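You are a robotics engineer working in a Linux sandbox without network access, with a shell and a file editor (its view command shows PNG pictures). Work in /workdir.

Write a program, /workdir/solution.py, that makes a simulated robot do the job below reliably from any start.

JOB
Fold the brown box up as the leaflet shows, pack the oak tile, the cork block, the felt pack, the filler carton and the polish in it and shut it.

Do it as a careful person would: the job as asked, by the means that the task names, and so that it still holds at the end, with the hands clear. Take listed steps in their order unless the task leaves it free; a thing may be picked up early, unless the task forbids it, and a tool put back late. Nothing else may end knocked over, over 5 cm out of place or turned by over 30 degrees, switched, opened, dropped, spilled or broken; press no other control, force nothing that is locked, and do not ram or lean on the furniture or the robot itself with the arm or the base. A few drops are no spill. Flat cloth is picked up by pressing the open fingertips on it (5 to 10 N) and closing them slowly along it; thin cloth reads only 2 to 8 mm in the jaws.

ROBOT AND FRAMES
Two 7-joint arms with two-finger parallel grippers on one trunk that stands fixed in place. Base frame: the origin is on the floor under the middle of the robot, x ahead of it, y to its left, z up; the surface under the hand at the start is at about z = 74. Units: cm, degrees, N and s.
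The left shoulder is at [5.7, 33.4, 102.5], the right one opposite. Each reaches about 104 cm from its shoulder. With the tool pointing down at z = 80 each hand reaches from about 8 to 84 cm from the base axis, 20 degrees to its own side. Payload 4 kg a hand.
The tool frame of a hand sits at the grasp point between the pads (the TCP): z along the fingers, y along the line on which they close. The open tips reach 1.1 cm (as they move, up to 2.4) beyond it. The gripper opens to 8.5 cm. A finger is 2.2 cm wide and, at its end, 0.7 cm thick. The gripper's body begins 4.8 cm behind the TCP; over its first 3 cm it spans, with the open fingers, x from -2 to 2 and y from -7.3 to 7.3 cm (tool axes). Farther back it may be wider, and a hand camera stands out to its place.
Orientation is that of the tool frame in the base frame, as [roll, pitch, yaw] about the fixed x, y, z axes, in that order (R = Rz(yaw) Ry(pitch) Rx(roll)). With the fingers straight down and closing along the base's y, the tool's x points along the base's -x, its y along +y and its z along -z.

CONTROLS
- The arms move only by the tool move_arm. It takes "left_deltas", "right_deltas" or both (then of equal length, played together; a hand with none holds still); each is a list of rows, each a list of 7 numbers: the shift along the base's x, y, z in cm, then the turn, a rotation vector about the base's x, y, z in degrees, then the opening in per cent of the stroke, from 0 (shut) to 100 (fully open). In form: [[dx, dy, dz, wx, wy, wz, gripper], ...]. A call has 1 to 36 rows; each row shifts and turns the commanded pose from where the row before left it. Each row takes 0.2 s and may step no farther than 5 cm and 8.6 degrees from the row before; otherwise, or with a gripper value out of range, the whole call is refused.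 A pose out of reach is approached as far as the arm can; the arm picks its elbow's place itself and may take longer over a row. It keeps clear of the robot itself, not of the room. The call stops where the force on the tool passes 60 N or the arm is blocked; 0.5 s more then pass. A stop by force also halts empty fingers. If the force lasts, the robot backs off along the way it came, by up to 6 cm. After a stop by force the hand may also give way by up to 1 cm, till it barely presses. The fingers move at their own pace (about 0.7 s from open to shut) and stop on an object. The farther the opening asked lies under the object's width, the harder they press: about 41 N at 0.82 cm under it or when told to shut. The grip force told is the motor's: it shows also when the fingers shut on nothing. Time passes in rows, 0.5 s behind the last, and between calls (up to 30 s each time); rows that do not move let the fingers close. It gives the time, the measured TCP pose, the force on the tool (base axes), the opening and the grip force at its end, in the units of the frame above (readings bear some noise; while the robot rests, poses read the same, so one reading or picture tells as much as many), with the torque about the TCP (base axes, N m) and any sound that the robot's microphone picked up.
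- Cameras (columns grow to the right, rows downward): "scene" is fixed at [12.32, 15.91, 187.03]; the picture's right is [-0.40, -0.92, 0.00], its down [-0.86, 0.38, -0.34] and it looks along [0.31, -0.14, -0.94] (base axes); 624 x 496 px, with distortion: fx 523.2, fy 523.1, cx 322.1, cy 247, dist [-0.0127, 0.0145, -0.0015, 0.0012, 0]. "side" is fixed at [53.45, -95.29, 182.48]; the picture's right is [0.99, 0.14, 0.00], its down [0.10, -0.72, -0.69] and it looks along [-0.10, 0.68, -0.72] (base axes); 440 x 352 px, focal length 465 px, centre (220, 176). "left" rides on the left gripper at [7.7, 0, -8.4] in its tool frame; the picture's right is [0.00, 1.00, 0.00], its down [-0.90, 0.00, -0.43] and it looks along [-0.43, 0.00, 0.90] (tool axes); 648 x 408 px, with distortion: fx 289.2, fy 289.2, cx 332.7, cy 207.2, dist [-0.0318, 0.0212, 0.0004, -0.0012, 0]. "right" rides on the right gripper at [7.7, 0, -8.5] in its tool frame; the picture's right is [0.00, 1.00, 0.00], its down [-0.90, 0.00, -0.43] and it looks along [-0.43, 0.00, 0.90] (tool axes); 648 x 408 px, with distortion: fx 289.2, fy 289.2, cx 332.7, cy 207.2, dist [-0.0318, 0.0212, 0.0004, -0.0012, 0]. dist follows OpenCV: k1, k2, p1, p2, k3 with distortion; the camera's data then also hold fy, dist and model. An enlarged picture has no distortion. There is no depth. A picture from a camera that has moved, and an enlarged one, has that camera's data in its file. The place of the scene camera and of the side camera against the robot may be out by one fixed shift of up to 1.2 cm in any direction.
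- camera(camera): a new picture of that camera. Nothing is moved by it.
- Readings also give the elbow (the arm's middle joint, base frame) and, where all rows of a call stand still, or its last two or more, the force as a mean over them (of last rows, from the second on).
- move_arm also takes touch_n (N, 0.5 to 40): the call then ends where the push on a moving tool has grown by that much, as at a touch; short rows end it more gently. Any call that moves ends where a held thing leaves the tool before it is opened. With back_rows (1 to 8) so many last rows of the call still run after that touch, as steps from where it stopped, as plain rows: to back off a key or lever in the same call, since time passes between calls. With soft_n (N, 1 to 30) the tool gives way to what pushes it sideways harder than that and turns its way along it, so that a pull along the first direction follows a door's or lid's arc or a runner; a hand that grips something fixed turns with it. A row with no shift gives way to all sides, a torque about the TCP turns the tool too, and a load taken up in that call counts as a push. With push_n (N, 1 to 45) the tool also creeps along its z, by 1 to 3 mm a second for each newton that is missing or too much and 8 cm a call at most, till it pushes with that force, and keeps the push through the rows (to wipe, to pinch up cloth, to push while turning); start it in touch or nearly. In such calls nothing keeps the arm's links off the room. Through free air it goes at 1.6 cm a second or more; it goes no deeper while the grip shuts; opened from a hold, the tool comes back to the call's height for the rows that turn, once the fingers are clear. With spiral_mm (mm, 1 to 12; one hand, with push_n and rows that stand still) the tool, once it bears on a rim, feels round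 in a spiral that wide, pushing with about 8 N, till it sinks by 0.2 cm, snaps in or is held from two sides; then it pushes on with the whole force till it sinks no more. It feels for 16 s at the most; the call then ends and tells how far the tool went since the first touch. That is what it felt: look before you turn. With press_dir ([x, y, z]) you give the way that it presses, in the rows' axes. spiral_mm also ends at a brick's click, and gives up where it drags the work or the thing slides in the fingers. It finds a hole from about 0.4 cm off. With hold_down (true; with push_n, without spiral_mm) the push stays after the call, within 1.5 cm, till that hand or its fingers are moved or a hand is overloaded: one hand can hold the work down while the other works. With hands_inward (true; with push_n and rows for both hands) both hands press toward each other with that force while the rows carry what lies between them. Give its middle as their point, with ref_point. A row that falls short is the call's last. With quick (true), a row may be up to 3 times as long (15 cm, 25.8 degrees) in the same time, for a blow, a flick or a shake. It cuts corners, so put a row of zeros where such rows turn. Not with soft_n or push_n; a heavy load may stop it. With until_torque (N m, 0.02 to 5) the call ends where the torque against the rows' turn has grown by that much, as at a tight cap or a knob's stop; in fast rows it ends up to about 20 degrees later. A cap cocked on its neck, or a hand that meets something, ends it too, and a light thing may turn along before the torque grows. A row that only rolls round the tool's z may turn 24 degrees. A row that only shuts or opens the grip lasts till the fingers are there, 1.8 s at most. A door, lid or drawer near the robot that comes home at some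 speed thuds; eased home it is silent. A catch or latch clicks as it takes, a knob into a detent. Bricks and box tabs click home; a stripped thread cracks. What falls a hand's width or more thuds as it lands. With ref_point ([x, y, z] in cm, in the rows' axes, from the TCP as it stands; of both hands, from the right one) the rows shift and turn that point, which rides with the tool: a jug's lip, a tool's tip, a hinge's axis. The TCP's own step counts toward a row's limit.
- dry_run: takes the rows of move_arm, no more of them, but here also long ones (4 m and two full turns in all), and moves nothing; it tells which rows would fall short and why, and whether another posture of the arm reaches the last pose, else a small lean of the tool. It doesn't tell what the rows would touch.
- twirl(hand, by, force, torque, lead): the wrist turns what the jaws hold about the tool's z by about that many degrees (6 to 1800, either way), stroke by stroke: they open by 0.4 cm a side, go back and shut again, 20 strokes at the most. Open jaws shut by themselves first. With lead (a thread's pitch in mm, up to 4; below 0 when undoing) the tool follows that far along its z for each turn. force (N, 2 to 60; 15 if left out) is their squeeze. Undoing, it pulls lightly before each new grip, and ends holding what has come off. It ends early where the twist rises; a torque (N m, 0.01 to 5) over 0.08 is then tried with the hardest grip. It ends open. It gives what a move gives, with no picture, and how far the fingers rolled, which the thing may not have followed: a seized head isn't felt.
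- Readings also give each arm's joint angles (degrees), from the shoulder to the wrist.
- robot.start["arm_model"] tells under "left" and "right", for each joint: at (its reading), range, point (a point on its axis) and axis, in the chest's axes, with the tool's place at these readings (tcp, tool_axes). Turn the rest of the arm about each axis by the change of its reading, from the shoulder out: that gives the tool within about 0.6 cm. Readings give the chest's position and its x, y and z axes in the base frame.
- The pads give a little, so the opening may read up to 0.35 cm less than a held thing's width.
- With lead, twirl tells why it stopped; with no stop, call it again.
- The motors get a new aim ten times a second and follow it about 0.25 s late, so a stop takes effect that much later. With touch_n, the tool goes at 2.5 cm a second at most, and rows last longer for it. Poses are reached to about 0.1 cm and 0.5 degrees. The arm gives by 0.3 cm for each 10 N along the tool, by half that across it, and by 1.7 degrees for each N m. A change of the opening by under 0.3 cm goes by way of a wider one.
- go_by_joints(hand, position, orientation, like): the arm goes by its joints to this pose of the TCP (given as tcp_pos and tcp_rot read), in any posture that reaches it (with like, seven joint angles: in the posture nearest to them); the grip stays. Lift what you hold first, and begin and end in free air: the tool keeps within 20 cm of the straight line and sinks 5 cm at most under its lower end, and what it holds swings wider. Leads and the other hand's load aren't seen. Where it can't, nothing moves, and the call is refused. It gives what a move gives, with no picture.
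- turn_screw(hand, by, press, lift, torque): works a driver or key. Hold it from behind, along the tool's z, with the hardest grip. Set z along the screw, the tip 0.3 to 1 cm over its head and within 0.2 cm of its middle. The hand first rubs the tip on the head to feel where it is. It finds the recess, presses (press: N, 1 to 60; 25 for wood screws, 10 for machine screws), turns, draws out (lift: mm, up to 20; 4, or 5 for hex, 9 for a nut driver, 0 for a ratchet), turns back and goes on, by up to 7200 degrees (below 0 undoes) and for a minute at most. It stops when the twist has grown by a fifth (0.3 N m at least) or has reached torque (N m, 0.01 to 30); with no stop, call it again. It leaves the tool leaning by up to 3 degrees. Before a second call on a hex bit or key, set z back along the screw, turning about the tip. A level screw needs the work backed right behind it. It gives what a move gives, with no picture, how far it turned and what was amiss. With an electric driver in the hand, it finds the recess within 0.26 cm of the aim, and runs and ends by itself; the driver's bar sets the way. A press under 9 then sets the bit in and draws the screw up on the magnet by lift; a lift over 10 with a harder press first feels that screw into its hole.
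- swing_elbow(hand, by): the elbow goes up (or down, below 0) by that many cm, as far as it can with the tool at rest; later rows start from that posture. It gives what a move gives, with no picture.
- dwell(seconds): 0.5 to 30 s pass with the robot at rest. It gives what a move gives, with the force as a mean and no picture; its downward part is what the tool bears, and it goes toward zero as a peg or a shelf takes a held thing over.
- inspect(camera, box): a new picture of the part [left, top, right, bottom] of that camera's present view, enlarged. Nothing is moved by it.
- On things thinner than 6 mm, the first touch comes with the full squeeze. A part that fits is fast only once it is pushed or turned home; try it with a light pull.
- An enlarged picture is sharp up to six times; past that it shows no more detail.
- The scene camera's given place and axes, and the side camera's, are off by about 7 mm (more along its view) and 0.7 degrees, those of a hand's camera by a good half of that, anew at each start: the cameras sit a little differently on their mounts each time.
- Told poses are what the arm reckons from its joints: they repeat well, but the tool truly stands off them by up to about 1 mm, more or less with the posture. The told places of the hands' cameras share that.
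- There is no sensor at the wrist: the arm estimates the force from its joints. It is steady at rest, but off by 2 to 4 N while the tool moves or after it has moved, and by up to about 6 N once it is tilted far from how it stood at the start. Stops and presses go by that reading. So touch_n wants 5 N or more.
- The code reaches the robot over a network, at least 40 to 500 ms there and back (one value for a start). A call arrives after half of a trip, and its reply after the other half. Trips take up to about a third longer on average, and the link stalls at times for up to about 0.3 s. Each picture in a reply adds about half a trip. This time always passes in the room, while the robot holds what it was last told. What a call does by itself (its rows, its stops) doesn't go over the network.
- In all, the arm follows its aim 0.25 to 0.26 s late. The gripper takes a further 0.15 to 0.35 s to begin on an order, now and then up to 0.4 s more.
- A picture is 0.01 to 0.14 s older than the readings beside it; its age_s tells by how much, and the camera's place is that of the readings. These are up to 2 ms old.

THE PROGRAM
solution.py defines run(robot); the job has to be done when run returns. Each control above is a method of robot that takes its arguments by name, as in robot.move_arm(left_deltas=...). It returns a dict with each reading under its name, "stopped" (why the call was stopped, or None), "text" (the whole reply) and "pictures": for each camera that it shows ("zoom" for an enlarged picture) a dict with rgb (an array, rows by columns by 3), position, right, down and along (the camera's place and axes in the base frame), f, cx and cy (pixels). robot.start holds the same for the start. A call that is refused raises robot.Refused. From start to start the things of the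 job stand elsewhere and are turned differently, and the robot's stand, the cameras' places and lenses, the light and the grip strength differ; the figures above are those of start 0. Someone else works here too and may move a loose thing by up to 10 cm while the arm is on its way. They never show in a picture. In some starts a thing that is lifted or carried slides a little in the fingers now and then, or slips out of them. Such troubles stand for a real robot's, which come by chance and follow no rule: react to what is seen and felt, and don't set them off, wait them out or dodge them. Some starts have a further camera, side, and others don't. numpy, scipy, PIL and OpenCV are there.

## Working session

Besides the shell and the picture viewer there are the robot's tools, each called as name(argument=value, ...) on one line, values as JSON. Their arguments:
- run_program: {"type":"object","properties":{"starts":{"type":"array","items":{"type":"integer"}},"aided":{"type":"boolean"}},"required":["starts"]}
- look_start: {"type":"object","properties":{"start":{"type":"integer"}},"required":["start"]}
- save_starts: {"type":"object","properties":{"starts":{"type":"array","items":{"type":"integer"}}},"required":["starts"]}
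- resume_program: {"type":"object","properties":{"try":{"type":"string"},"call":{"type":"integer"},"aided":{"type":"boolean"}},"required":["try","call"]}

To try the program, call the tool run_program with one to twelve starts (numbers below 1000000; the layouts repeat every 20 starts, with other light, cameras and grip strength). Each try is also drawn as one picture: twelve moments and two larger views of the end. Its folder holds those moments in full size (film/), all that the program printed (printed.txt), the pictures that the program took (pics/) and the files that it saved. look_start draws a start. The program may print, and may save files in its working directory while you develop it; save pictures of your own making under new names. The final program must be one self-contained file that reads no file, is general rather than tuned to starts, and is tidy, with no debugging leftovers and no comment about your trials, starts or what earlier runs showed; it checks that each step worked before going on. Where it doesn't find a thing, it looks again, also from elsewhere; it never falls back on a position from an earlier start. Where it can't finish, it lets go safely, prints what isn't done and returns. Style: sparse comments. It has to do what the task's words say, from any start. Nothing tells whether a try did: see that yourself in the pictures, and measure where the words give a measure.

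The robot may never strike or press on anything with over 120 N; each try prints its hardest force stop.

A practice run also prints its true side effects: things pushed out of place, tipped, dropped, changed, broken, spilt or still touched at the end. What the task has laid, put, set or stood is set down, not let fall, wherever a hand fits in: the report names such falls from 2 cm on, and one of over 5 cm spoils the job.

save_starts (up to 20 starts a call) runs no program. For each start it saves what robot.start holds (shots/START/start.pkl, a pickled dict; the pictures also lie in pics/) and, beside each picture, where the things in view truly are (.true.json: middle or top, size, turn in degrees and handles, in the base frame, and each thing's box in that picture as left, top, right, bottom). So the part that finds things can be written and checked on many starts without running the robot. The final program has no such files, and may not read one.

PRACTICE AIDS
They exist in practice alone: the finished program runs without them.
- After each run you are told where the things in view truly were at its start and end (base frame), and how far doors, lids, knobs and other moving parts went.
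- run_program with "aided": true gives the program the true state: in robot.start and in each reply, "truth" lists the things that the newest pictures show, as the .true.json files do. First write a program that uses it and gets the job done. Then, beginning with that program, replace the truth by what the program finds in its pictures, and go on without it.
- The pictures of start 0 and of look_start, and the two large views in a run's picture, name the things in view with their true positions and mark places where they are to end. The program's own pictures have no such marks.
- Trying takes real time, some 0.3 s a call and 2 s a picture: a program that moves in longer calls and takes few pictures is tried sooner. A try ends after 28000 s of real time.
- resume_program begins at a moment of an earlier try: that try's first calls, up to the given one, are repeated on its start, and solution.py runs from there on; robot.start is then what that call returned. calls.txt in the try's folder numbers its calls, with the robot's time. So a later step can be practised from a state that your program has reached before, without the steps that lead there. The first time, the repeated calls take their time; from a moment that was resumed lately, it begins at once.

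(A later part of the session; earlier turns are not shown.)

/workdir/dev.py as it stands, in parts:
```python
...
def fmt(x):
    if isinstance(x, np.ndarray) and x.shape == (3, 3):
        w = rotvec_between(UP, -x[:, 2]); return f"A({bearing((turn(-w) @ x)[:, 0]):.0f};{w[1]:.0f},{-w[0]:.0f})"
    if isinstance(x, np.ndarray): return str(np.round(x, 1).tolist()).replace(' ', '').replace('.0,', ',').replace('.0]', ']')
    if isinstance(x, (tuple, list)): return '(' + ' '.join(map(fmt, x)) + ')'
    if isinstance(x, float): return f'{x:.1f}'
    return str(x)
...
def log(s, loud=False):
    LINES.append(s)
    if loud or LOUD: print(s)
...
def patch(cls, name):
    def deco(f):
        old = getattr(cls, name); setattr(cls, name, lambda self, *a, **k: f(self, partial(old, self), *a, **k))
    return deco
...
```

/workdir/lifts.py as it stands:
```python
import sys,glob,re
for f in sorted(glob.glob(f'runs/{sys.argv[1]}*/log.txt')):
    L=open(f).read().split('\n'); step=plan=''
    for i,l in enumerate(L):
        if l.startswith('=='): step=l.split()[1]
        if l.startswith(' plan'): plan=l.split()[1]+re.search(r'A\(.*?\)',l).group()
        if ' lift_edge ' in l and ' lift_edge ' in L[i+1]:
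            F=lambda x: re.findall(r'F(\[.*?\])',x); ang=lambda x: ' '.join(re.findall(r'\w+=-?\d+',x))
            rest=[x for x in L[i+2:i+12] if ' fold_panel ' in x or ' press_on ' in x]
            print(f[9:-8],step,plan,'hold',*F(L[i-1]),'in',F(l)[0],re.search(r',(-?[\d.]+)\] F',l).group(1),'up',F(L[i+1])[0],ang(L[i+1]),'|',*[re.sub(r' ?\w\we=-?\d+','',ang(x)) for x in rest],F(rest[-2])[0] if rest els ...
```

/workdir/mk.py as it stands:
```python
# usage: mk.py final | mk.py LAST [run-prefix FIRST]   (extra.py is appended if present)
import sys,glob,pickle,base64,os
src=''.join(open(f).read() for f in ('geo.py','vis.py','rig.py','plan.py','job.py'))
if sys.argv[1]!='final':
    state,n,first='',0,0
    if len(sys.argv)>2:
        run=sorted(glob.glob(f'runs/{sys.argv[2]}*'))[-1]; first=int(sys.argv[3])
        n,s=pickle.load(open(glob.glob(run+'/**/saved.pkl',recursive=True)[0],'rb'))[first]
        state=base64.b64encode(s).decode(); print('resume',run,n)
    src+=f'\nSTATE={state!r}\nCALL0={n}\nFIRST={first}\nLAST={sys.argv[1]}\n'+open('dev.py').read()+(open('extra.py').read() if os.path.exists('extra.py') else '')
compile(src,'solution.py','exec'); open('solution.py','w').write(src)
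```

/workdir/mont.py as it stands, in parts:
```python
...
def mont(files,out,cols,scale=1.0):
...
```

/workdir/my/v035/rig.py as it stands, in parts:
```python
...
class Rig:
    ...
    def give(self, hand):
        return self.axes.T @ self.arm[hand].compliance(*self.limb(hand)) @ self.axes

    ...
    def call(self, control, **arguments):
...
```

```bash
cd /workdir && sed -n 252,335p runs/035_start6/log.txt | cut -c1-170 | grep -v "^ look"; echo; grep -A28 "== 18" runs/035_start16/log.txt | cut -c1-150 | grep -v "^ look"; grep -A28 "== 18" runs/035_start19/log.txt | cut -c1-150 | grep -v "^ look"
```

```text
== 18 shut the lid #314 t539
 plan l c4 [0,38.4,3.4]A(90;-0,35) sw32 + r c48 [0,-10.9,9]A(-90;-0,-33) sw32 gap6.5
 #316 t553 travel l:[0.1,38.5,3.4] F[-1,1,2] r:[-0,-10.9,9] F[1,1,2] 
 elbow left 12->32 q[-31,63,-12,60,-19,77,-51]
 elbow right 3->32 q[7,39,-4,102,-49,40,-68]
 #323 t562 hold_down r:[0,-10.9,5.8] F[0,2,1] 
 #324 t563 hold_down r:[0,-11.1,4.9] F[-3,1,20] 
 #325 t569 shut_lid l:[-0,7,7.4] F[-1,2,6] lid=59 bw=91 
 #326 t572 shut_lid r:[-0,-17.5,5.9] F[-1,0,2] 
 #327 t573 shut_lid l:[-0.1,6.7,6.3] F[2,-0,7] lid=82 
 #328 t574 shut_lid r:[0,-14.9,5.8] F[1,-0,2] lid=83 
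 #329 t576 shut_lid l:[-0.1,6.7,6.1] F[3,3,6] r:[-0,-13.2,5.8] F[-1,-2,1] 
 #330 t577 shut_lid l:[-0.3,6.4,6.1] F[1,1,2] r:[-0,-11.5,5.9] F[-0,-2,1] lid=87 
 #331 t578 shut_lid l:[-0.3,6.2,6.2] F[0,2,1] r:[-0.1,-9.7,6] F[-1,-1,1] box[0,0.8,-0.2,0] lid=90 Nbe=90 bw=87 flap=26 Fbe=90 
 #332 t579 shut_lid r:[-0.1,-9.7,5.4] F[-2,1,23] flap=2 
 #333 t581 shut_lid l:[0,-2.2,13.3] F[-1,1,1] 
 #334 t583 shut_lid l:[-0.1,-3.4,10.2] F[-1,1,2] 
 #335 t584 shut_lid l:[-0,-3.7,9.3] F[0,0,3] 
 #336 t585 shut_lid l:[-0,-4,8.3] F[-1,2,2] 
 #337 t586 shut_lid l:[-0,-4.1,7.4] F[-1,1,3] 
 #338 t587 shut_lid l:[-0.1,-4.3,6.8] F[-1,0,3] 
 #339 t589 shut_lid r:[-0.1,-12.8,6.5] F[-2,1,-0] flap=20 
 #340 t596 shut_lid l:[0,-4.6,6.1] F[-1,4,11] lid=88 flap=6 
 #341 t597 rise l:[0.1,-4.6,8.9] F[-0,1,2] r:[-0.1,-12.8,9.1] F[-1,1,0] lid=82 flap=18 
TROUBLE #346 the lid is bent by only 81 degrees
 #347 t604 let_go l:[0.3,-3.5,11.5] F[-1,0,0] box[0,0.1,0.1,0] flap=21 
 #348 t606 let_go r:[-0.1,-13.6,12.1] F[0,0,1] lid=73 bw=85 
 plan l c1 [0,35.9,9.7]A(90;-0,35) sw32 + r c42 [0,-10.9,9]A(-90;-0,-33) sw32 gap6.5
 #353 t612 travel l:[0,35.9,9.7] F[-1,2,0] r:[-0,-11,9.1] F[-1,-2,2] lid=62 bw=82 
 #358 t616 hold_down r:[-0,-11,5.8] F[2,0,4] 
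 #359 t617 hold_down r:[-0,-11.1,4.8] F[-1,0,20] 
 #360 t623 shut_lid l:[-0,7,7.3] F[-0,1,3] lid=71 bw=85 
 #361 t626 shut_lid r:[0,-17.5,5.9] F[-1,2,2] 
 #362 t628 shut_lid l:[-0.1,6.9,6.1] F[-0,-0,6] lid=88 bw=87 
 #363 t628 shut_lid r:[0,-14.9,5.9] F[1,-0,0] 
 #364 t630 shut_lid l:[-0.2,6.7,6.1] F[1,1,2] r:[-0,-13.2,5.9] F[-0,-2,2] 
 #365 t631 shut_lid l:[-0.2,6.5,6.1] F[0,2,2] r:[-0.1,-11.5,5.9] F[-0,-0,0] lid=90 flap=23 
 #366 t632 shut_lid l:[-0.3,6.3,6.1] F[-0,2,2] r:[-0,-9.8,5.9] F[1,-0,1] box[0.1,0.8,0.2,0] 
 #367 t634 shut_lid r:[-0.1,-9.8,5.4] F[1,3,23] lid=92 flap=2 
 #368 t636 shut_lid l:[0.1,-2,13.3] F[-0,2,2] 
 #369 t637 shut_lid l:[-0.1,-3.3,10.2] F[0,2,2] 
 #370 t638 shut_lid l:[-0.1,-3.7,9.3] F[-1,0,2] 
 #371 t639 shut_lid l:[-0.1,-3.9,8.4] F[-1,2,2] 
 #372 t640 shut_lid l:[-0.1,-4,7.4] F[-2,1,3] 
 #373 t641 shut_lid l:[-0.1,-4.1,6.9] F[0,1,3] 
 #374 t643 shut_lid r:[-0.1,-12.9,6.5] F[0,3,1] lid=89 flap=20 
 #375 t650 shut_lid l:[0.1,-4.5,6.2] F[-3,4,9] flap=7 
 #376 t651 rise l:[0.2,-4.3,9.1] F[-0,-0,1] r:[-0,-13,9.1] F[-0,1,0] lid=82 flap=18 
TROUBLE #381 the lid is bent by only 81 degrees
 #382 t659 let_go l:[0.2,-3.1,11.6] F[-1,0,-1] box[0,0,0.2,0] flap=21 
 #383 t660 let_go r:[-0,-13.8,12.2] F[-1,2,-1] lid=72 bw=85 
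 plan l c1 [0,35.9,9.7]A(90;-0,35) sw32 + r c42 [0,-10.9,9]A(-90;-0,-33) sw32 gap6.5
 #388 t667 travel l:[-0,36,9.7] F[-1,1,3] r:[0,-10.9,9.1] F[-2,-1,2] lid=62 bw=82 
 #393 t671 hold_down r:[0.1,-11,5.9] F[0,1,1] 
 #394 t672 hold_down r:[0,-11.1,4.8] F[-1,-1,18] 
 #395 t678 shut_lid l:[-0,7.2,7.3] F[-0,3,2] lid=70 bw=84 
 #396 t680 shut_lid r:[0.1,-17.6,5.9] F[-1,0,1] 
 #397 t682 shut_lid l:[-0.1,7,6.2] F[1,0,3] lid=87 bw=87 
 #398 t683 shut_lid r:[0.1,-14.9,5.9] F[1,-1,-0] 
 #399 t684 shut_lid l:[-0.1,7.1,6.3] F[-0,4,6] r:[0.1,-13.4,5.9] F[-1,-3,1] lid=84 flap=49 
 #400 t685 shut_lid l:[-0.1,7.1,6.5] F[-1,5,8] r:[0.1,-11.8,5.9] F[1,-2,-0] lid=79 flap=78 
 #401 t686 shut_lid l:[-0.1,7.1,6.6] F[-1,8,10] r:[0.1,-10.3,5.9] F[-0,-9,0] flap=101 
 #402 t688 shut_lid r:[0.1,-10.4,5.1] F[-1,-5,20] lid=81 flap=99 
 #403 t690 shut_lid l:[0.1,-2,13.4] F[1,2,0] 
 #404 t691 shut_lid l:[-0.1,-3.2,10.3] F[-1,2,3] 
 #405 t692 shut_lid l:[-0.1,-3.5,9.4] F[0,1,2] 
 #406 t693 shut_lid l:[-0.1,-3.7,8.6] F[-0,2,5] lid=82 
 #407 t694 shut_lid l:[-0.1,-3.8,7.8] F[-2,3,9] lid=85 
 #408 t695 shut_lid l:[-0.1,-3.8,7.7] F[-4,6,16] 
 #409 t697 shut_lid r:[0.1,-13.5,6.3] F[-1,1,2] lid=88 flap=90 
 #410 t704 shut_lid l:[0,-4.4,5.9] F[-0,1,2] lid=93 flap=87 
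 #411 t705 rise l:[0.1,-4.1,9.2] F[-0,0,1] r:[0.3,-13.6,9.1] F[-1,1,0] 
DONE #416 t709 cpu110

== 18 shut the lid #424 t660
 plan l c4 [0,38.4,3.4]A(90;-0,35) sw32 + r c44 [0,-10.9,9]A(-90;-0,-33) sw32 gap6.5
 #425 t670 travel l:[0.1,38.4,3.4] F[1,0,0] r:[-0.1,-10.9,9.1] F[1,0,1] 
 elbow left 12->32 q[-30,55,-12,81,-23,64,-49]
 #431 t676 hold_down r:[-0,-10.9,5.8] F[1,0,2] 
 #432 t678 hold_down r:[-0,-11.2,4.7] F[1,-1,17] 
 #433 t684 shut_lid l:[-0,7.1,7.3] F[2,2,3] lid=60 bw=91 
 #434 t687 shut_lid r:[0,-17.6,5.8] F[0,-1,-0] 
 #435 t688 shut_lid l:[-0.1,6.8,6.3] F[1,-0,4] lid=80 
 #436 t689 shut_lid r:[-0,-14.9,5.8] F[0,-2,-0] lid=82 
 #437 t690 shut_lid l:[-0.1,6.8,6.3] F[-0,4,7] r:[-0.1,-13.4,5.8] F[0,-5,0] lid=78 flap=58 
 #438 t692 shut_lid l:[-0.1,6.9,6.5] F[0,6,8] r:[-0,-11.7,5.8] F[0,-5,0] lid=76 flap=84 
 #439 t693 shut_lid l:[-0.1,6.8,6.5] F[0,7,10] r:[-0.1,-10.4,5.8] F[-1,-10,0] box[-0,-0.1,-0.5,0] lid=78 bw=87 flap=101 
 #440 t694 shut_lid r:[-0.1,-10.5,5.1] F[2,-8,19] Nbe=90 lid=81 Fbe=90 flap=99 
 #441 t696 shut_lid l:[-0,-2.2,13.2] F[2,1,1] 
 #442 t698 shut_lid l:[-0.2,-3.5,10.1] F[1,-1,1] 
 #443 t699 shut_lid l:[-0.1,-3.7,9.3] F[1,0,0] 
 #444 t700 shut_lid l:[-0.1,-3.9,8.4] F[1,2,4] fw=90 lid=83 
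 #445 t701 shut_lid l:[-0.1,-4,8] F[-3,4,13] 
 #446 t701 shut_lid l:[-0.1,-4,7.9] F[-5,7,19] lid=85 
 #447 t703 shut_lid r:[-0.2,-13.5,6.1] F[-0,-0,0] lid=89 flap=90 
 #448 t710 shut_lid l:[-0.1,-4.6,5.6] F[1,1,2] lid=93 flap=86 
 #449 t711 rise l:[-0.2,-4.6,9.1] F[3,-0,-0] r:[-0.2,-13.6,9.1] F[-0,-0,-1] 
DONE #454 t715 cpu130
== 18 shut the lid #333 t522
 plan l c7 [0,38.4,3.2]A(90;-0,35) sw12 + r c46 [0,-10.9,9]A(-90;-0,-33) sw12 gap6.5
 #334 t532 travel l:[-0,38.4,3.2] F[-1,-1,1] r:[-0,-10.9,9] F[-1,-1,1] 
 elbow right 30->12 q[-39,40,-48,123,-10,24,-87]
 #340 t538 hold_down r:[-0,-10.9,5.8] F[-1,-1,1] 
 #341 t540 hold_down r:[0,-11,4.9] F[2,-3,22] 
 #342 t546 shut_lid l:[-0,7,7.4] F[-1,3,6] bw=90 lid=58 
 #343 t549 shut_lid r:[0,-17.5,5.8] F[2,-1,-0] 
 #344 t550 shut_lid l:[-0.1,6.8,6.3] F[2,-1,5] lid=81 
 #345 t551 shut_lid r:[0,-14.8,5.8] F[1,-2,1] 
 #346 t552 shut_lid l:[-0.1,6.8,6.4] F[1,3,7] r:[0,-13.3,5.7] F[2,-5,1] lid=78 flap=57 
 #347 t553 shut_lid l:[-0.1,6.8,6.5] F[-1,6,9] r:[0,-11.7,5.7] F[0,-6,-1] lid=75 flap=84 
 #348 t554 shut_lid l:[-0.1,6.9,6.6] F[0,10,11] r:[0,-10.2,5.8] F[0,-12,2] bw=87 lid=78 flap=101 
 #349 t556 shut_lid r:[0,-10.4,5.2] F[2,-9,22] Fbe=89 lid=80 
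 #350 t557 shut_lid l:[-0,-2.2,13.2] F[0,-1,1] 
 #351 t559 shut_lid l:[-0.2,-3.5,10.2] F[-0,0,1] 
 #352 t560 shut_lid l:[-0.2,-3.8,9.2] F[0,-0,1] 
 #353 t561 shut_lid l:[-0.1,-3.8,8.9] F[-3,6,12] 
 #354 t562 shut_lid l:[-0.1,-4,8.1] F[-2,7,15] lid=84 
 #355 t562 shut_lid l:[-0,-4,8] F[-4,8,20] 
 #356 t564 shut_lid r:[0,-13.4,6.1] F[1,-0,-0] lid=88 flap=90 
 #357 t571 shut_lid l:[-0,-4.6,5.7] F[0,1,1] lid=93 flap=87 
 #358 t572 rise l:[-0.1,-4.6,9.1] F[1,0,0] r:[0.1,-13.3,9] F[0,0,-1] 
DONE #363 t576 cpu101
```

```bash
cd /workdir; grep -c MOVED runs/035*/log.txt; grep -v "^ look" runs/035_start13/log.txt | tail -42 | cut -c1-200
```

```text
runs/035_start13/log.txt:0
runs/035_start16/log.txt:2
runs/035_start19/log.txt:0
runs/035_start6/log.txt:0
== 7 raise the front wall #106 t185
 plan r c2 [2.9,-23,9]A(-90;-0,-0) sw32 + l c7 [1.6,6,9]A(180;-16,8) sw32 gap5.4
 #107 t192 travel l:[1.5,6,9] F[-1,-0,2] r:[3,-23,9] F[-2,3,1] 
 #112 t195 hold_down l:[1.6,5.9,1.5] F[-0,-1,2] r:[2.9,-22.7,0.8] F[-2,1,1] 
STOP #113 stopped in row 7 (left hand): the arm was blocked; the commanded pose is now the measured one
 #113 t198 hold_down l:[1.5,6,0.7] F[-1,-2,2] r:[2.9,-22.7,-0] F[-3,0,3] 
TROUBLE #113 stopped in row 7 (left hand): the arm was blocked; the commanded pose is now the measured one
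 #114 t199 let_go l:[0.6,6.5,3.3] F[-1,-1,0] 
 #115 t200 rise l:[0.6,6.4,8.8] F[1,-1,-0] 
 #116 t201 let_go r:[3,-22.7,2.9] F[-1,2,-0] 
 #117 t202 rise r:[3.1,-22.7,9] F[-2,3,-0] 
 plan r c2 [2.9,-23,9]A(-90;-0,-0) sw32 + l c5 [1.6,6,9]A(180;-16,8) sw32 gap5.4
 #122 t207 travel l:[1.6,6,8.8] F[-0,-1,0] r:[3,-23,9] F[-2,2,1] 
 #127 t210 hold_down l:[1.6,6,1.3] F[-1,-1,0] r:[2.9,-22.6,0.7] F[-2,2,1] 
STOP #128 stopped in row 7 (left hand): the arm was blocked; the commanded pose is now the measured one
 #128 t213 hold_down l:[1.6,6,0.6] F[-0,-3,2] r:[3.1,-22.7,-0.1] F[-3,1,4] 
TROUBLE #128 stopped in row 7 (left hand): the arm was blocked; the commanded pose is now the measured one
 #129 t214 let_go l:[0.7,6.4,3.4] F[-0,-1,2] 
 #130 t215 rise l:[0.7,6.5,8.9] F[1,-0,-0] 
 #131 t216 let_go r:[3.1,-22.7,2.9] F[-3,2,2] 
 #132 t218 rise r:[3.2,-22.8,9.1] F[-2,3,1] 
 plan r c2 [2.9,-23,9]A(-90;-0,-0) sw32 + l c5 [1.6,6,9]A(180;-16,8) sw32 gap5.4
 #137 t222 travel l:[1.6,6,8.8] F[0,-1,0] r:[3,-23,9] F[-3,1,-0] 
 #142 t226 hold_down l:[1.6,6.1,1.3] F[1,-1,1] r:[2.9,-22.7,0.7] F[-1,1,1] 
STOP #143 stopped in row 7 (left hand): the arm was blocked; the commanded pose is now the measured one
 #143 t228 hold_down l:[1.6,6,0.7] F[-1,-1,3] r:[3,-22.8,-0] F[-3,-0,5] 
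TROUBLE #143 stopped in row 7 (left hand): the arm was blocked; the commanded pose is now the measured one
 #144 t229 let_go l:[0.6,6.5,3.3] F[1,-1,-0] 
 #145 t230 rise l:[0.6,6.5,8.9] F[0,-0,-1] 
 #146 t232 let_go r:[3.1,-22.7,2.9] F[-3,0,-0] 
 #147 t233 rise r:[3.1,-22.8,9] F[-1,2,-0] 
 plan r c2 [2.9,-23,9]A(-90;-0,-0) sw32 + l c5 [1.6,6,9]A(180;-16,8) sw32 gap5.4
 #152 t237 travel l:[1.6,6,8.8] F[-1,-1,1] r:[3,-23,8.9] F[-2,3,0] 
 #157 t240 hold_down l:[1.6,6,1.4] F[0,-1,2] r:[3,-22.7,0.7] F[-2,2,1] 
STOP #158 stopped in row 7 (left hand): the arm was blocked; the commanded pose is now the measured one
 #158 t243 hold_down l:[1.7,6,0.7] F[-1,-0,4] r:[2.9,-22.7,-0] F[-2,3,5] 
TROUBLE #158 stopped in row 7 (left hand): the arm was blocked; the commanded pose is now the measured one
 #159 t244 let_go l:[0.8,6.4,3.3] F[1,-0,-1] 
 #160 t245 rise l:[0.8,6.4,8.9] F[1,0,1] 
 #161 t246 let_go r:[3,-22.7,2.9] F[-1,1,2] 
 #162 t248 rise r:[3,-22.7,9] F[-1,1,1] 
FAILED raise the front wall
```

```bash
cd /workdir && grep -A48 "== 7" runs/035_start16/log.txt | cut -c1-150 ; python3 lifts.py 035 | cut -c1-170
```

```text
== 7 raise the front wall #117 t180
 plan r c8 [8.5,-23,9]A(90;8,-0) sw32 + l c4 [4.7,6,9]A(180;-16,-0) sw32 gap3.2
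 #118 t187 travel l:[4.8,6.1,9] F[1,-1,-0] r:[8.5,-23,9] F[-1,1,-0] 
 look #122 err[-0,0,-0.5] Nfe=90/93
 #123 t191 hold_down l:[4.8,6.1,1.4] F[2,1,1] r:[7.7,-22.7,0.9] F[-0,-1,0] 
 #124 t192 hold_down l:[4.7,6,0.6] F[2,7,41] r:[7.7,-22.7,0] F[0,-0,3] 
 #125 t194 lift_edge r:[7.7,-22,0.2] F[1,-14,1] 
 #126 t198 lift_edge r:[7.6,-19.3,5.6] F[-1,0,-1] 
 #128 t204 raise_front r:[7.7,-22.6,0] F[-0,0,1] 
 #130 t214 raise_front r:[7.8,-6.6,3.3] F[0,0,1] 
 #131 t216 rise r:[7.7,-6.6,12] F[0,0,-1] 
 #132 t217 rise l:[4.8,6,9] F[1,2,-0] 
 look #136 err[-0,0,-0.5] fil[-0.3,0.4,-6.5] no-fel no-pol
TROUBLE #136 the front wall is bent by only 0 degrees
 #137 t221 let_go l:[4.2,6.1,11.9] F[1,0,-0] 
 #138 t222 let_go r:[8.3,-6.6,14.8] F[-1,-0,-1] 
 look #142 err[-0,0,-0.5] fil[-0.2,0.2,-7.2] no-fel no-pol
 plan r c7 [8.5,-23,9]A(90;8,-0) sw32 + l c4 [4.7,6,9]A(180;-16,-0) sw32 gap3.2
 #143 t228 travel l:[4.8,6,9] F[2,-0,-0] r:[8.5,-22.9,8.9] F[-0,0,0] 
 look #147 err[-0,0,-0.5]
 #148 t231 hold_down l:[4.8,6,1.3] F[3,0,-1] r:[7.8,-22.7,0.9] F[0,-1,1] 
 #149 t232 hold_down l:[4.7,6,0.6] F[3,6,42] r:[7.7,-22.6,0] F[2,-0,4] 
 #150 t234 lift_edge r:[7.7,-22.3,0] F[-0,-17,2] 
 #151 t238 lift_edge r:[7.6,-19.2,5.6] F[-1,-1,-1] wt=2 
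 #153 t244 raise_front r:[7.8,-22.5,0.2] F[-0,-1,1] 
 #155 t254 raise_front r:[7.9,-6.5,3.9] F[0,-1,9] iw=17 wt=98 fw=91 Ns=91 Fs=91 
 #156 t256 rise r:[7.9,-6.4,12.1] F[-0,-0,-1] iw=5 wt=55 fw=50 
 #157 t257 rise l:[4.8,6,9] F[1,0,-0] 
 look #161 err[0,0,-0.5] wt=61/55 iw=0/5 fil[-0.1,0.2,4.5] no-fel no-pol
== 8 lock the front wall #161 t257
 plan r c2 [0,-18.9,11.5]A(180;-0,-0) sw32 + l c2 [0,6,9]A(180;-0,8) sw32 gap4.6
 #162 t264 travel l:[0.2,6.1,9] F[1,-1,0] r:[0,-18.8,11.5] F[1,-2,-0] w5.80/0 
 look #166 err[-0,0,-0.5] wt=61/55 iw=0/5
 #167 t267 hold_down l:[0.1,6,1.2] F[2,-0,1] 
 #168 t269 hold_down l:[0.1,6.1,0.3] F[3,5,38] 
 #169 t273 lock_front r:[0.1,-9.8,2.8] F[-0,0,8] w5.90/1 iw=22 wt=97 fw=89 
 #170 t275 lock_front r:[0.1,-9.5,1.2] F[0,-1,6] w2.88/3 iw=55 Nfe=90 Ffe=90 
 #171 t277 lock_front r:[0.1,-9.9,1.2] F[-0,3,3] w2.12/26 box[0,-0.1,-0.5,0] iw=76 wt=88 
 #172 t279 lock_front r:[0,-10.6,1.3] F[0,4,-0] w0.94/25 box[-0.1,-0.3,-0.5,0] iw=109 wt=71 
 #173 t280 lock_front r:[0,-10.3,0.9] F[0,-2,1] w3.02/0 iw=100 wt=79 
 #174 t282 lock_front r:[-0,-10.2,6.7] F[0,-1,2] 
SOUND #175 click, click
 #175 t285 lock_front r:[0,-10.1,5] F[2,0,26] iw=84 wt=95 
 #176 t286 rise l:[0.2,5.9,9.1] F[0,-1,-1] r:[0.1,-10,8.9] F[0,-1,-1] 
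 look #180 err[-0,0.1,0.4] wt=90/95 iw=90/84 Nfe=93/90 Ffe=94/90
== 9 fold the near wing up #180 t286
 plan r c3 [-15.6,22.5,7]A(-180;-0,-7) sw32 + l c3 [4.5,24.5,9]A(-90;8,-0) sw32 gap3.5
 #181 t292 travel l:[4.5,24.5,9] F[0,-0,-0] r:[-15.6,22.6,6.9] F[0,-1,1] box[0,-0.1,-0.4,0] 
 look #185 err[-0.1,0.1,0.3] wt=89/95 iw=90/84 Nfe=93/90 Ffe=94/90
start13 1 lA(-180;-0,7) hold [6,-0,40] [2,-2,5] in [-14,-2,2] 0.1 up [-17,0,7] Ns=42 |  Ns=142  Ns=148  Ns=156  Ns=93 [-8,3,15]
start13 2 rA(0;-0,-7) hold [-7,1,40] [-1,3,2] in [14,3,2] 0.1 up [14,2,8] Fs=48 |  Fs=140  Fs=145  Fs=149  Fs=159  Fs=93 [5,2,18]
start16 1 lA(-180;-0,-0) hold [6,1,38] [1,0,4] in [-15,-1,1] 0 up [-17,1,9] Ns=46 |  Ns=143  Ns=150  Ns=159  Ns=94 [-6,2,14]
start16 2 rA(180;-0,-7) hold [-3,1,40] [0,-0,3] in [17,-0,-0] 0 up [18,-0,7] Fs=47 |  Fs=140  Fs=145  Fs=149  Fs=158  Fs=94 [8,-3,17]
start16 7 rA(90;8,-0) hold [2,7,41] [0,-0,3] in [1,-14,1] 0.2 up [-1,0,-1]  | 
start16 7 rA(90;8,-0) hold [3,6,42] [2,-0,4] in [-0,-17,2] 0 up [-1,-1,-1] wt=2 | 
start16 9 rA(-180;-0,-7) hold [5,-1,38] [2,1,3] in [-18,1,1] 0 up [-18,-1,7] Nw=46 | Nw=158 Nw=94 [-3,-1,6]
start16 10 lA(0;-0,7) hold [-5,-1,40] [2,-0,2] in [18,-1,-1] 0.1 up [17,-0,9] Fw=51 | Fw=157 Fw=94 [6,-1,4]
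start16 11 lA(90;-0,-0) hold [2,-8,40] [1,1,2] in [3,18,0] 0 up [2,5,3] flap=64 | flap=104 flap=51 [1,5,-2]
start19 1 rA(-180;-0,-0) hold [5,3,40] [-1,-1,0] in [-17,-1,2] -0 up [-17,-2,10] Ns=48 |  Ns=144  Ns=150  Ns=160  Ns=94 [-9,-4,15]
start19 2 lA(0;-0,7) hold [-5,-3,44] [1,1,3] in [17,1,0] 0.1 up [16,1,10] Fs=47 |  Fs=140  Fs=145  Fs=149  Fs=157  Fs=93 [9,-0,16]
start19 7 rA(90;-0,-0) hold [1,7,41] [1,-1,6] in [-1,-15,3] 0.1 up [1,-8,2] iw=14 fw=14 wt=28 | 
start19 9 rA(-180;-0,-7) hold [5,1,42] [1,-1,1] in [-16,-1,1] 0.1 up [-19,-3,9] Nw=45 | Nw=158 Nw=94 [-2,-2,5]
start19 10 lA(0;-0,7) hold [-5,-2,39] [2,-0,2] in [19,-1,0] 0.1 up [18,1,11] Fw=50 | Fw=158 Fw=94 [5,-1,5]
start19 11 lA(90;-0,-0) hold [1,-10,40] [1,0,5] in [1,20,2] 0 up [-0,19,11] flap=43 | flap=102 flap=50 [2,6,-1]
start6 1 lA(-180;-0,-0) hold [5,-0,38] [2,0,6] in [-18,-1,4] 0.1 up [-19,0,9] Ns=44 |  Ns=144  Ns=150  Ns=160  Ns=94 [-6,3,16]
start6 2 rA(-0;-8,-7) hold [-5,1,43] [1,1,2] in [18,1,1] 0.3 up [15,-1,11] Fs=48 |  Fs=140  Fs=145  Fs=149  Fs=157  Fs=93 [8,-0,16]
start6 7 rA(-90;8,-0) hold [1,6,41] [0,-2,3] in [-0,-14,0] 0.1 up [0,-7,1] iw=14 wt=26 fw=15 | 
start6 9 rA(-180;-0,-14) hold [5,0,39] [-2,1,3] in [-16,2,2] 0.1 up [-18,-1,6] Nw=42 | Nw=158 Nw=94 [-2,-0,6]
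start6 10 lA(0;-0,7) hold [-7,1,39] [1,2,4] in [20,-1,0] 0.2 up [19,0,9] Fw=52 | Fw=159 Fw=95 [6,1,6]
start6 11 lA(90;-0,-0) hold [0,-7,41] [1,1,5] in [3,18,2] 0.1 up [-1,16,11] flap=44 | flap=102 flap=50 [0,6,2]
```

```bash
cd /workdir && sed -n 110,114p runs/035_start13/calls.txt | cut -c1-400; grep "hold_down" runs/035_start13/log.txt | head -14 | cut -c1-120; grep -h -A14 "== 17" runs/035_start16/log.txt | cut -c1-170;  grep -h MOVED runs/035_start16/log.txt | cut -c1-200; ls runs/035_start16/pics | tail -5; cat util.py
```

```text
110 192.2 s camera
111 192.4 s camera
112 195.3 s move_arm
113 197.8 s move_arm
114 199.0 s move_arm
 #14 t41 hold_down r:[4.9,-2,1.2] F[-2,1,1] l:[-16.9,-0.7,0.9] F[-1,-0,1] 
 #15 t43 hold_down r:[4.9,-2,0.2] F[6,-0,40] l:[-16.8,-0.7,0] F[2,-2,5] 
 #33 t72 hold_down l:[-4.9,2,1.2] F[-0,-1,1] r:[16.9,0.7,0.9] F[-2,1,1] 
 #34 t75 hold_down l:[-5,2,0.4] F[-7,1,40] r:[16.9,0.8,-0] F[-1,3,2] 
 #53 t104 hold_down l:[0.1,6,1.3] F[-1,-1,1] r:[15.9,-12.4,2.2] F[-1,2,-0] 
 #54 t106 hold_down l:[0,6,0.6] F[-3,-0,31] 
 #68 t129 hold_down l:[0.1,6,1.4] F[0,-2,-1] r:[-16.4,-12.4,2.2] F[-3,2,1] 
 #69 t131 hold_down l:[0.1,6,0.4] F[2,-1,28] 
 #83 t152 hold_down r:[-0,-5.9,1.3] F[-2,3,2] l:[17.5,12.4,2.3] F[2,-1,2] 
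 #84 t154 hold_down r:[0,-5.9,0.3] F[-3,5,28] 
 #98 t176 hold_down r:[0,-5.9,1.4] F[-3,3,1] l:[-15.9,12.3,2.2] F[-0,-1,0] 
 #99 t177 hold_down r:[-0,-5.9,0.3] F[-2,7,29] 
 #112 t195 hold_down l:[1.6,5.9,1.5] F[-0,-1,2] r:[2.9,-22.7,0.8] F[-2,1,1] 
 #113 t198 hold_down l:[1.5,6,0.7] F[-1,-2,2] r:[2.9,-22.7,-0] F[-3,0,3] 
== 17 pack the polish #329 t539
 plan r c9 [5.3,-41,6.1]A(-23;-8,4) sw32 + l c0 [0,22,18]A(-90;-0,-0) sw32 gap9.9
 plan r c9 [5.3,-41,6.1]A(-23;-8,4) sw32 + l c0 [0,22,18]A(-90;-0,-0) sw32 gap9.9
 #330 t547 travel l:[-0,22,18] F[1,-1,0] r:[5.3,-41,6.1] F[1,-1,-0] w7.49/0 
 elbow right 14->32 q[-27,35,-22,109,29,33,-44]
 look #335 err[0,-0,0.5] wt=79/95 iw=91/85 lid=2/-2 Nfe=83/90 no-cor
 plan r c8 [5.7,-40.8,6.1]A(-49;6,-7) sw32 + l c0 [0,22,18]A(-90;-0,-0) sw32 gap12.5
 #336 t553 rise r:[5.4,-41.1,9] F[1,-2,-1] w7.49/0 
 #337 t555 travel l:[0,22.1,18.1] F[2,-0,0] r:[5.7,-40.7,6.1] F[0,-1,1] w7.49/0 
 #338 t557 pack r:[5.7,-40.7,0.1] F[0,-1,2] w7.49/0 
 #339 t559 pack r:[5.7,-40.7,0.1] F[1,-1,2] w5.36/28 
 #340 t560 rise r:[5.7,-40.7,9] F[1,-0,-1] w5.36/28 
 #341 t564 travel l:[0,22.1,18.1] F[2,0,1] r:[5.5,-3.1,7.4] F[1,-1,0] w5.36/28 
 elbow right 47->32 q[4,62,-52,64,39,78,-57]
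 #343 t566 pack r:[5.5,-3.2,1.6] F[-0,-1,1] w5.36/29 
 MOVED #40 err[-0,-0,0.3] Nfe=0/-42 Nbe=0/-42 no-pol
 MOVED #233 err[-0,0.1,-0.4] wt=86/95 iw=90/84 Nfe=93/90 Ffe=94/90
479_right.png
480_left.json
480_left.png
481_side.json
481_side.png
import json,glob,numpy as np,cv2,pickle
from PIL import Image
def load(path):
    c=json.load(open(path[:-4]+'.json')); c['rgb']=np.array(Image.open(path).convert('RGB')); return c
def project(c,P):
    P=np.asarray(P,float)-np.array(c['position'])
    z=P@np.array(c['along']); x=P@np.array(c['right'])/z; y=P@np.array(c['down'])/z
    if c.get('dist') is not None:
        k1,k2,p1,p2,k3=c['dist']; r2=x*x+y*y; s=1+k1*r2+k2*r2*r2+k3*r2**3
        x,y=x*s+2*p1*x*y+p2*(r2+2*x*x), y*s+p1*(r2+2*y*y)+2*p2*x*y
    return np.stack([c['f']*x+c['cx'],c.get('fy',c['f'])*y+c['cy']],-1)
def rect(c,o,yaw,ur,vr,res,z=74.3):
    a=np.radians(yaw); ex=np.array([np.cos(a),np.sin(a),0]); ey=np.array([-np.sin(a),np.cos(a),0])
    U,V=np.meshgrid(np.arange(ur[1],ur[0],-res),np.arange(vr[1],vr[0],-res),indexing='ij')
    P=np.array([o[0],o[1],z])+U[...,None]*ex+V[...,None]*ey
    m=project(c,P).astype(np.float32)
    return cv2.remap(c['rgb'],m[...,0],m[...,1],cv2.INTER_LINEAR)
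def truth(s):
    t={}
    for f in glob.glob(f'shots/{s}/pics/*.true.json'):
        for th in json.load(open(f))['things']: t[th['name']]=th
    return t
```

```bash
cd /workdir && cat fake.py fks.py last.py; cat my/t5.py | head -40
```

```text
# kinematic stand-in for the robot: min-norm IK, no contacts, vision replaced by truth.  usage: fake.py starts...
import pickle,numpy as np,sys,time,os
from util import truth
import solution as S
Rot=S.Rot
class Chain:
    def __init__(s,m,chest):
        s.at=np.array(m['at']); s.lo,s.hi=np.array(m['range']).T; s.point=np.array(m['point'])+chest; s.axis=S.unit(m['axis'])
        s.tcp=np.array(m['tcp'])+chest; s.tool=Rot.from_matrix(np.array(m['tool_axes']).T).as_matrix()
    def forward(s,q):
        R,t=np.eye(3),np.zeros(3); P=[];A=[]
        for a,c,st in zip(s.axis,s.point,S.turn(s.axis*(q-s.at)[:,None])):
            P.append(R@c+t);A.append(R@a);t=t+R@(c-st@c);R=R@st
        return R@s.tcp+t,R@s.tool,np.array(P),np.array(A)
class Fake:
    class Refused(Exception): pass
    def __init__(s,start):
        s.start=st=pickle.load(open(f'shots/{start}/start.pkl','rb')); st['truth']=list(truth(start).values()); s.t=0; s.no=start
        s.arm={h:Chain(st['arm_model'][h],np.array(st['chest position'])) for h in S.HANDS}; s.geo={h:S.Arm(h,st) for h in S.HANDS}
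        s.q={h:s.arm[h].at.copy() for h in S.HANDS}
        s.cmd={h:list(s.arm[h].forward(s.q[h])[:2]) for h in S.HANDS}; s.w={h:8.5 for h in S.HANDS}
    def reply(s,extra={}):
        r=dict(stopped=None,text='',time_s=s.t,pictures={},heard='click click',**extra)
        for h in S.HANDS:
            p,R,P,_=s.arm[h].forward(s.q[h])
            r.update({h+'_tcp_pos':p,h+'_tcp_rot':Rot.from_matrix(R).as_euler('xyz',degrees=True),h+'_wrist_force':[0,0,0],h+'_joint angles':s.q[h].round(1),h+'_width':max(s.w[h],.3),h+'_gripper_force':20,h+'_elbow':P[3]})
        return r
    def track(s,h):
        a=s.arm[h]; q=s.q[h]; p,R=s.cmd[h]
        for _ in range(30):
            t,T,pts,ax=a.forward(q); err=np.r_[p-t,20*np.radians(S.rotvec(R@T.T))]
            if np.linalg.norm(err)<0.02: break
            J=np.vstack([np.cross(ax,t-pts).T,20*ax.T])
            q=np.clip(q+np.degrees(J.T@np.linalg.solve(J@J.T+1*np.eye(6),err)),a.lo,a.hi)
        s.q[h]=q; tip=t+2.4*T[:,2]
        s.sh[h]=s.geo[h].posture(tip,T,s.w[h],s.geo[h].swivel(pts[3],tip-33.4*T[:,2]))[2]
        return np.linalg.norm(err)
    sh={}
    def move_arm(s,**kw):
        hs=[h for h in S.HANDS if h+'_deltas' in kw]; extra={}; close=9; lim=set(); leaf=9
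        for i in range(len(kw[hs[0]+'_deltas'])):
            s.t+=0.2
            for h in hs:
                r=kw[h+'_deltas'][i]; assert np.linalg.norm(r[:3])<=5 and np.linalg.norm(r[3:6])<=8.6 and 0<=r[6]<=100
                s.cmd[h]=[s.cmd[h][0]+r[:3],S.turn(r[3:6])@s.cmd[h][1]]; s.w[h]=r[6]*0.085
                e=s.track(h)
                if e>0.3: extra[h+' out of reach']=f'row {i} {e:.1f}'
                lim|={h[0]+str(k+1) for k in range(7) if min(s.q[h][k]-s.arm[h].lo[k],s.arm[h].hi[k]-s.q[h][k])<1}
                leaf=min(leaf,(s.leaf.query(s.sh[h][:,:3])[0]-s.sh[h][:,3]).min())
            close=min(close,S.gap(s.sh['left'],s.sh['right']))
        if close<1: S.log(f'CLOSE {close:.1f}')
        if leaf<.5: S.log(f'LEAF {leaf:.1f}')
        if lim: S.log(f'LIMIT {lim}')
        if extra:
            for h in hs: s.cmd[h]=list(s.arm[h].forward(s.q[h])[:2])
        s.t+=0.65
        return s.reply(extra)
    def go_by_joints(s,hand,position,orientation,like):
        d=np.abs(s.q[hand]-like).max(); s.t+=1+d/18
        if d>70: S.log(f'BIGJOINT {d:.0f}')
        s.q[hand]=np.array(like); s.cmd[hand]=[np.array(position),Rot.from_euler('xyz',orientation,degrees=True).as_matrix()]; s.track(hand)
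        return s.reply()
    def dwell(s,seconds): s.t+=seconds; return s.reply()
LEAF=pickle.load(open('my/leaf.pkl','rb'))
def survey(g):
    g.pose=S.true_pose(g); g.leaflet=LEAF[g.robot.robot.no]; g.robot.robot.leaf=S.cKDTree(S.placed(S.LEAFLET,g.leaflet))
    g.things={n:S.Thing(S.true_thing(g,n),S.SIZES[n],0) for n in S.SIZES}; g.in_sight=set(S.SIZES)
    g.go_to(g.plan({'left':g.lookouts('left')},lambda h,_:g.lookouts(h)))
def look(g,expected=None,**k): g.bends.update(expected or {}); return False
_slide=S.Job.slide
def slide(g,holder,shift):
    S.log(f'TROUBLE slide {shift.round()}'); _slide(g,holder,shift); p=holder.poses[1][0]; d=g.axes@shift
    if p[2]<1: g.pose=g.pose+d
    for n,t in g.things.items():
        if p[2]>1 and np.linalg.norm((g.to_box(t.pose)-p)[:2])<1: g.things[n]=t._replace(pose=t.pose+d)
S.Job.slide=slide
S.Bench.survey=survey; S.Bench.look=look
if __name__=='__main__':
    os.makedirs('my/fk',exist_ok=True)
    for st in sys.argv[1:]:
        S.LINES.clear(); print('START',st); S.run(Fake(int(st))); os.replace('log.txt',f'my/fk/{st}.txt')
import re,sys
lim=int(sys.argv[1]) if len(sys.argv)>1 else 25
for s in range(20):
    step=''
    for l in open(f'my/fk/{s}.txt'):
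        l=l.rstrip()
        if l.startswith('=='): step=l.split()[1]
        elif l.startswith(' plan'):
            c=[int(x) for x in re.findall(r' c(\d+)',l)]
            if step=='18': c[1]-=46
            if max(c)>lim or float(l.split('gap')[1])<2: print(s,step,l[6:])
        elif l.split()[0] in ('SHORT','LEAF','LIMIT','BIGJOINT','TROUBLE','FAILED') or (l.startswith('CLOSE') and float(l.split()[1])<-.5): print(s,step,l[:130])
# usage: last.py cols scale [slice a:b:c] [run prefix]  -> my/m.png from the latest run's pictures
import sys,glob,os
from mont import mont
if os.path.exists('my/m.png'): os.remove('my/m.png')
run=sorted(glob.glob('runs/'+(sys.argv[4] if len(sys.argv)>4 else '')+'*'))[-1]
fs=[f for f in sorted(glob.glob(run+'/pics/*.png')) if not os.path.basename(f).startswith('000')]
print(run,len(fs))
if len(sys.argv)>3:
    a=sys.argv[3]
    fs=fs[slice(*[int(x) if x else None for x in a.split(':')])] if ':' in a else [fs[int(x)] for x in a.split(',')]
mont(fs,'my/m.png',int(sys.argv[1]),float(sys.argv[2]))
import sys,time; sys.path.insert(0,'.')
exec(open('geo.py').read()+open('vis.py').read())
from util import truth,pickle,Image
np.set_printoptions(precision=1,suppress=True,linewidth=170)
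RES=pickle.load(open('my/res.pkl','rb')); ims=[]; LEAF={}
for s in range(20):
    st=pickle.load(open(f'shots/{s}/start.pkl','rb')); T=truth(s); pose,off=RES[s]; t=time.time()
    views=[View(c,p,off) for c,p in st['pictures'].items() if c!='side']; out=''
    for n,size in SIZES.items():
        out+=' | '+n[:3]
        for v in views:
            p,sc=locate_thing(v,n,size,np.array([55,0,0.]),60)
            if n not in T: out+=f' ?{sc:.2f}'; continue
            e=p[:2]-T[n]['centre'][:2]; ye=wrap(p[2]-T[n]['yaw']-90*(n=='oak tile'),90 if n=='felt pack' else 180)*(n!=ROUND)
            if np.linalg.norm(e)<2: out+=f' {v.camera[0]}{sc:.2f}:{np.linalg.norm(e):.1f},{ye:.0f}'
            elif sc>.25: out+=f' {v.camera[0]}FALSE{sc:.2f}'
    L=locate_leaflet(views,pose); LEAF[s]=L
    print(s,out,round(time.time()-t,1))
    im=st['pictures']['scene']['rgb'].copy(); v=views[0]
    for x,y in v.project(placed(LEAFLET,L)): cv2.circle(im,(int(x),int(y)),1,(255,0,0),-1)
    ims.append(cv2.resize(im[:260,130:520],None,fx=.8,fy=.8,interpolation=cv2.INTER_AREA))
pickle.dump(LEAF,open('my/leaf.pkl','wb'))
Image.fromarray(np.vstack([np.hstack(ims[k:k+5]) for k in range(0,20,5)])).save('my/m.png')
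```

```bash
cd /workdir && cat > extra.py <<'E'
@patch(Job, 'press_point')
def _(g, old, holder, push):
    if np.linalg.norm(push) > 5: log(f'OFFSET {holder.hand[0]} {fmt(push)} {fmt(g.give(holder.hand) @ push)} {np.linalg.norm(g.give(holder.hand) @ push):.2f}')
    return old(holder, push)
E
python3 mk.py 99 && (for s in 6 13 16 19; do mkdir -p /tmp/f$s && (python3 fake.py $s >/dev/null; ) ; echo $s $(grep OFFSET my/fk/$s.txt | awk '{print $2 $5}'); done); rm extra.py; grep OFFSET my/fk/13.txt | sed -n 7p; grep -n "look\|TROUBLE" runs/035_start16/log.txt | sed -n '/#335/,/#424/p' | cut -c1-200
```

```text
6 r3.71 l2.47 l2.01 l2.00 r2.10 r2.05 l2.87 l2.87 l3.27 r4.05 r3.96 r2.46 r1.31
13 r3.02 l3.49 l2.83 l2.75 r1.73 r1.73 l3.92 l3.92 r4.00 l3.10 r3.16 r1.97 r1.04 r1.07
16 r3.36 l0.74 l2.43 l1.94 l1.90 r1.81 r1.77 l3.01 l2.62 l3.03 r3.73 r3.33 r2.31 r1.12
19 l3.23 r2.25 l1.93 l1.87 r1.54 r1.54 l2.57 l2.57 l2.75 r3.26 r2.79 r1.89 r0.93
OFFSET l [-0,-5,-40] [-1.3,-0.2,-3.7] 3.92
258: look #335 err[0,-0,0.5] wt=79/95 iw=91/85 lid=2/-2 Nfe=83/90 no-cor
272: look #351 err[0.1,-0,0.6] wt=77/95 iw=92/85 lid=2/-2 Nfe=83/90 no-pol
273:TROUBLE #351 it is not in its place
276: look #357 err[0.1,-0,0.5] wt=76/95 iw=92/85 lid=2/-2 Nfe=83/90 Ffe=85/90
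280: look #362 err[0,-0,0.5] wt=75/95 iw=92/85 lid=2/-2 Nfe=83/90 Ffe=85/90
292: look #375 err[0,-0,0.5] wt=74/95 iw=92/85 lid=2/-2 Nfe=83/90 Ffe=85/90 no-pol
293:TROUBLE #375 it is not in its place
296: look #381 err[0.1,-0,0.6] wt=73/95 iw=93/85 lid=2/-2 Nfe=83/90 Ffe=85/90
300: look #386 err[0,-0,0.5] wt=72/95 iw=93/85 lid=2/-2 Nfe=82/90 Ffe=85/90 Fbe=94/91 fel[0.1,-0,-7.2]
312: look #399 err[0.1,-0,0.6] wt=71/95 iw=93/85 lid=2/-2 Nfe=81/90 Ffe=85/90 Fbe=94/91 no-pol
313:TROUBLE #399 it is not in its place
316: look #405 err[0.1,-0,0.6] wt=69/95 iw=94/85 lid=2/-2 Nfe=80/90 Ffe=85/90 Fbe=95/91
321: look #411 err[0.1,-0,0.6] wt=68/95 iw=94/85 lid=2/-2 Nfe=80/90 Ffe=84/90 Fbe=95/91
332: look #424 err[0.1,-0,0.5] wt=67/95 iw=94/85 lid=2/-2 Nfe=81/90 Ffe=83/90 Fbe=95/91
```

```bash
cd /workdir && ls runs/035_start16/pics | grep png | awk 'NR>195' | tr '\n' ' ' | cut -c1-900; grep -c camera runs/035_start16/calls.txt; cat mont.py; cat runs/035_start16/pics/480_left.json | head -c 600
```

```text
437_side.png 447_scene.png 448_right.png 449_left.png 450_side.png 453_scene.png 454_right.png 455_left.png 456_side.png 478_scene.png 479_right.png 480_left.png 481_side.png 
204
import sys
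from PIL import Image, ImageDraw
def mont(files,out,cols,scale=1.0):
    ims=[Image.open(f).convert('RGB') for f in files]
    w=max(i.width for i in ims);h=max(i.height for i in ims)
    rows=(len(ims)+cols-1)//cols
    im=Image.new('RGB',(w*cols,h*rows))
    d=ImageDraw.Draw(im)
    for k,i in enumerate(ims):
        im.paste(i,(w*(k%cols),h*(k//cols)))
        d.text((w*(k%cols)+3,h*(k//cols)+3),'/'.join(files[k].split('/')[-3:]).replace('pics/',''),fill=(255,255,0),font_size=14)
    if scale!=1: im=im.resize((int(im.width*scale),int(im.height*scale)),Image.LANCZOS)
    im.save(out)
if __name__=='__main__':
    mont(sys.argv[4:],sys.argv[1],int(sys.argv[2]),float(sys.argv[3]))
{"position": [51.78, 5.11, 87.52], "right": [0.9933, -0.1156, -0.0023], "down": [-0.055, -0.4894, 0.8704], "along": [-0.1017, -0.8644, -0.4925], "f": 289.2, "cx": 332.7, "cy": 207.2, "fy": 289.2, "dist": [-0.0318, 0.0212, 0.0004, -0.0012, 0], "model": "radial", "age_s": 0.041}
```

```bash
cd /workdir && cat > looks.py <<'E'
# looks.py run cols scale call[:cams]...  -> my/m.png with the pictures of the look that ended at that call
import sys,glob,os
from mont import mont
def pics(run):
    run=sorted(glob.glob(f'runs/{run}*'))[-1]
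    fs=sorted((f for f in glob.glob(run+'/pics/*.png') if not os.path.basename(f).startswith('000')),key=lambda f:int(os.path.basename(f).split('_')[0]))
    ns=[int(l.split()[0]) for l in open(run+'/calls.txt') if l.split()[-1] in('camera','inspect')]
    return dict(zip(ns[-len(fs):],fs))
def look(run,n):
    p=pics(run); out=[]
    while n in p and len(out)<4: out.insert(0,p[n]); n-=1
    return out
if __name__=='__main__':
    fs=[]
    for a in sys.argv[4:]:
        n,_,c=a.partition(':'); fs+=[f for f in look(sys.argv[1],int(n)) if not c or any(f.endswith(x+'.png') for x in c.split(','))]
    mont(fs,'my/m.png',int(sys.argv[2]),float(sys.argv[3]))
E
python3 looks.py 035_start16 3 0.7 351:scene,right,left 357:scene,right,left
```

```text
(no output)
```

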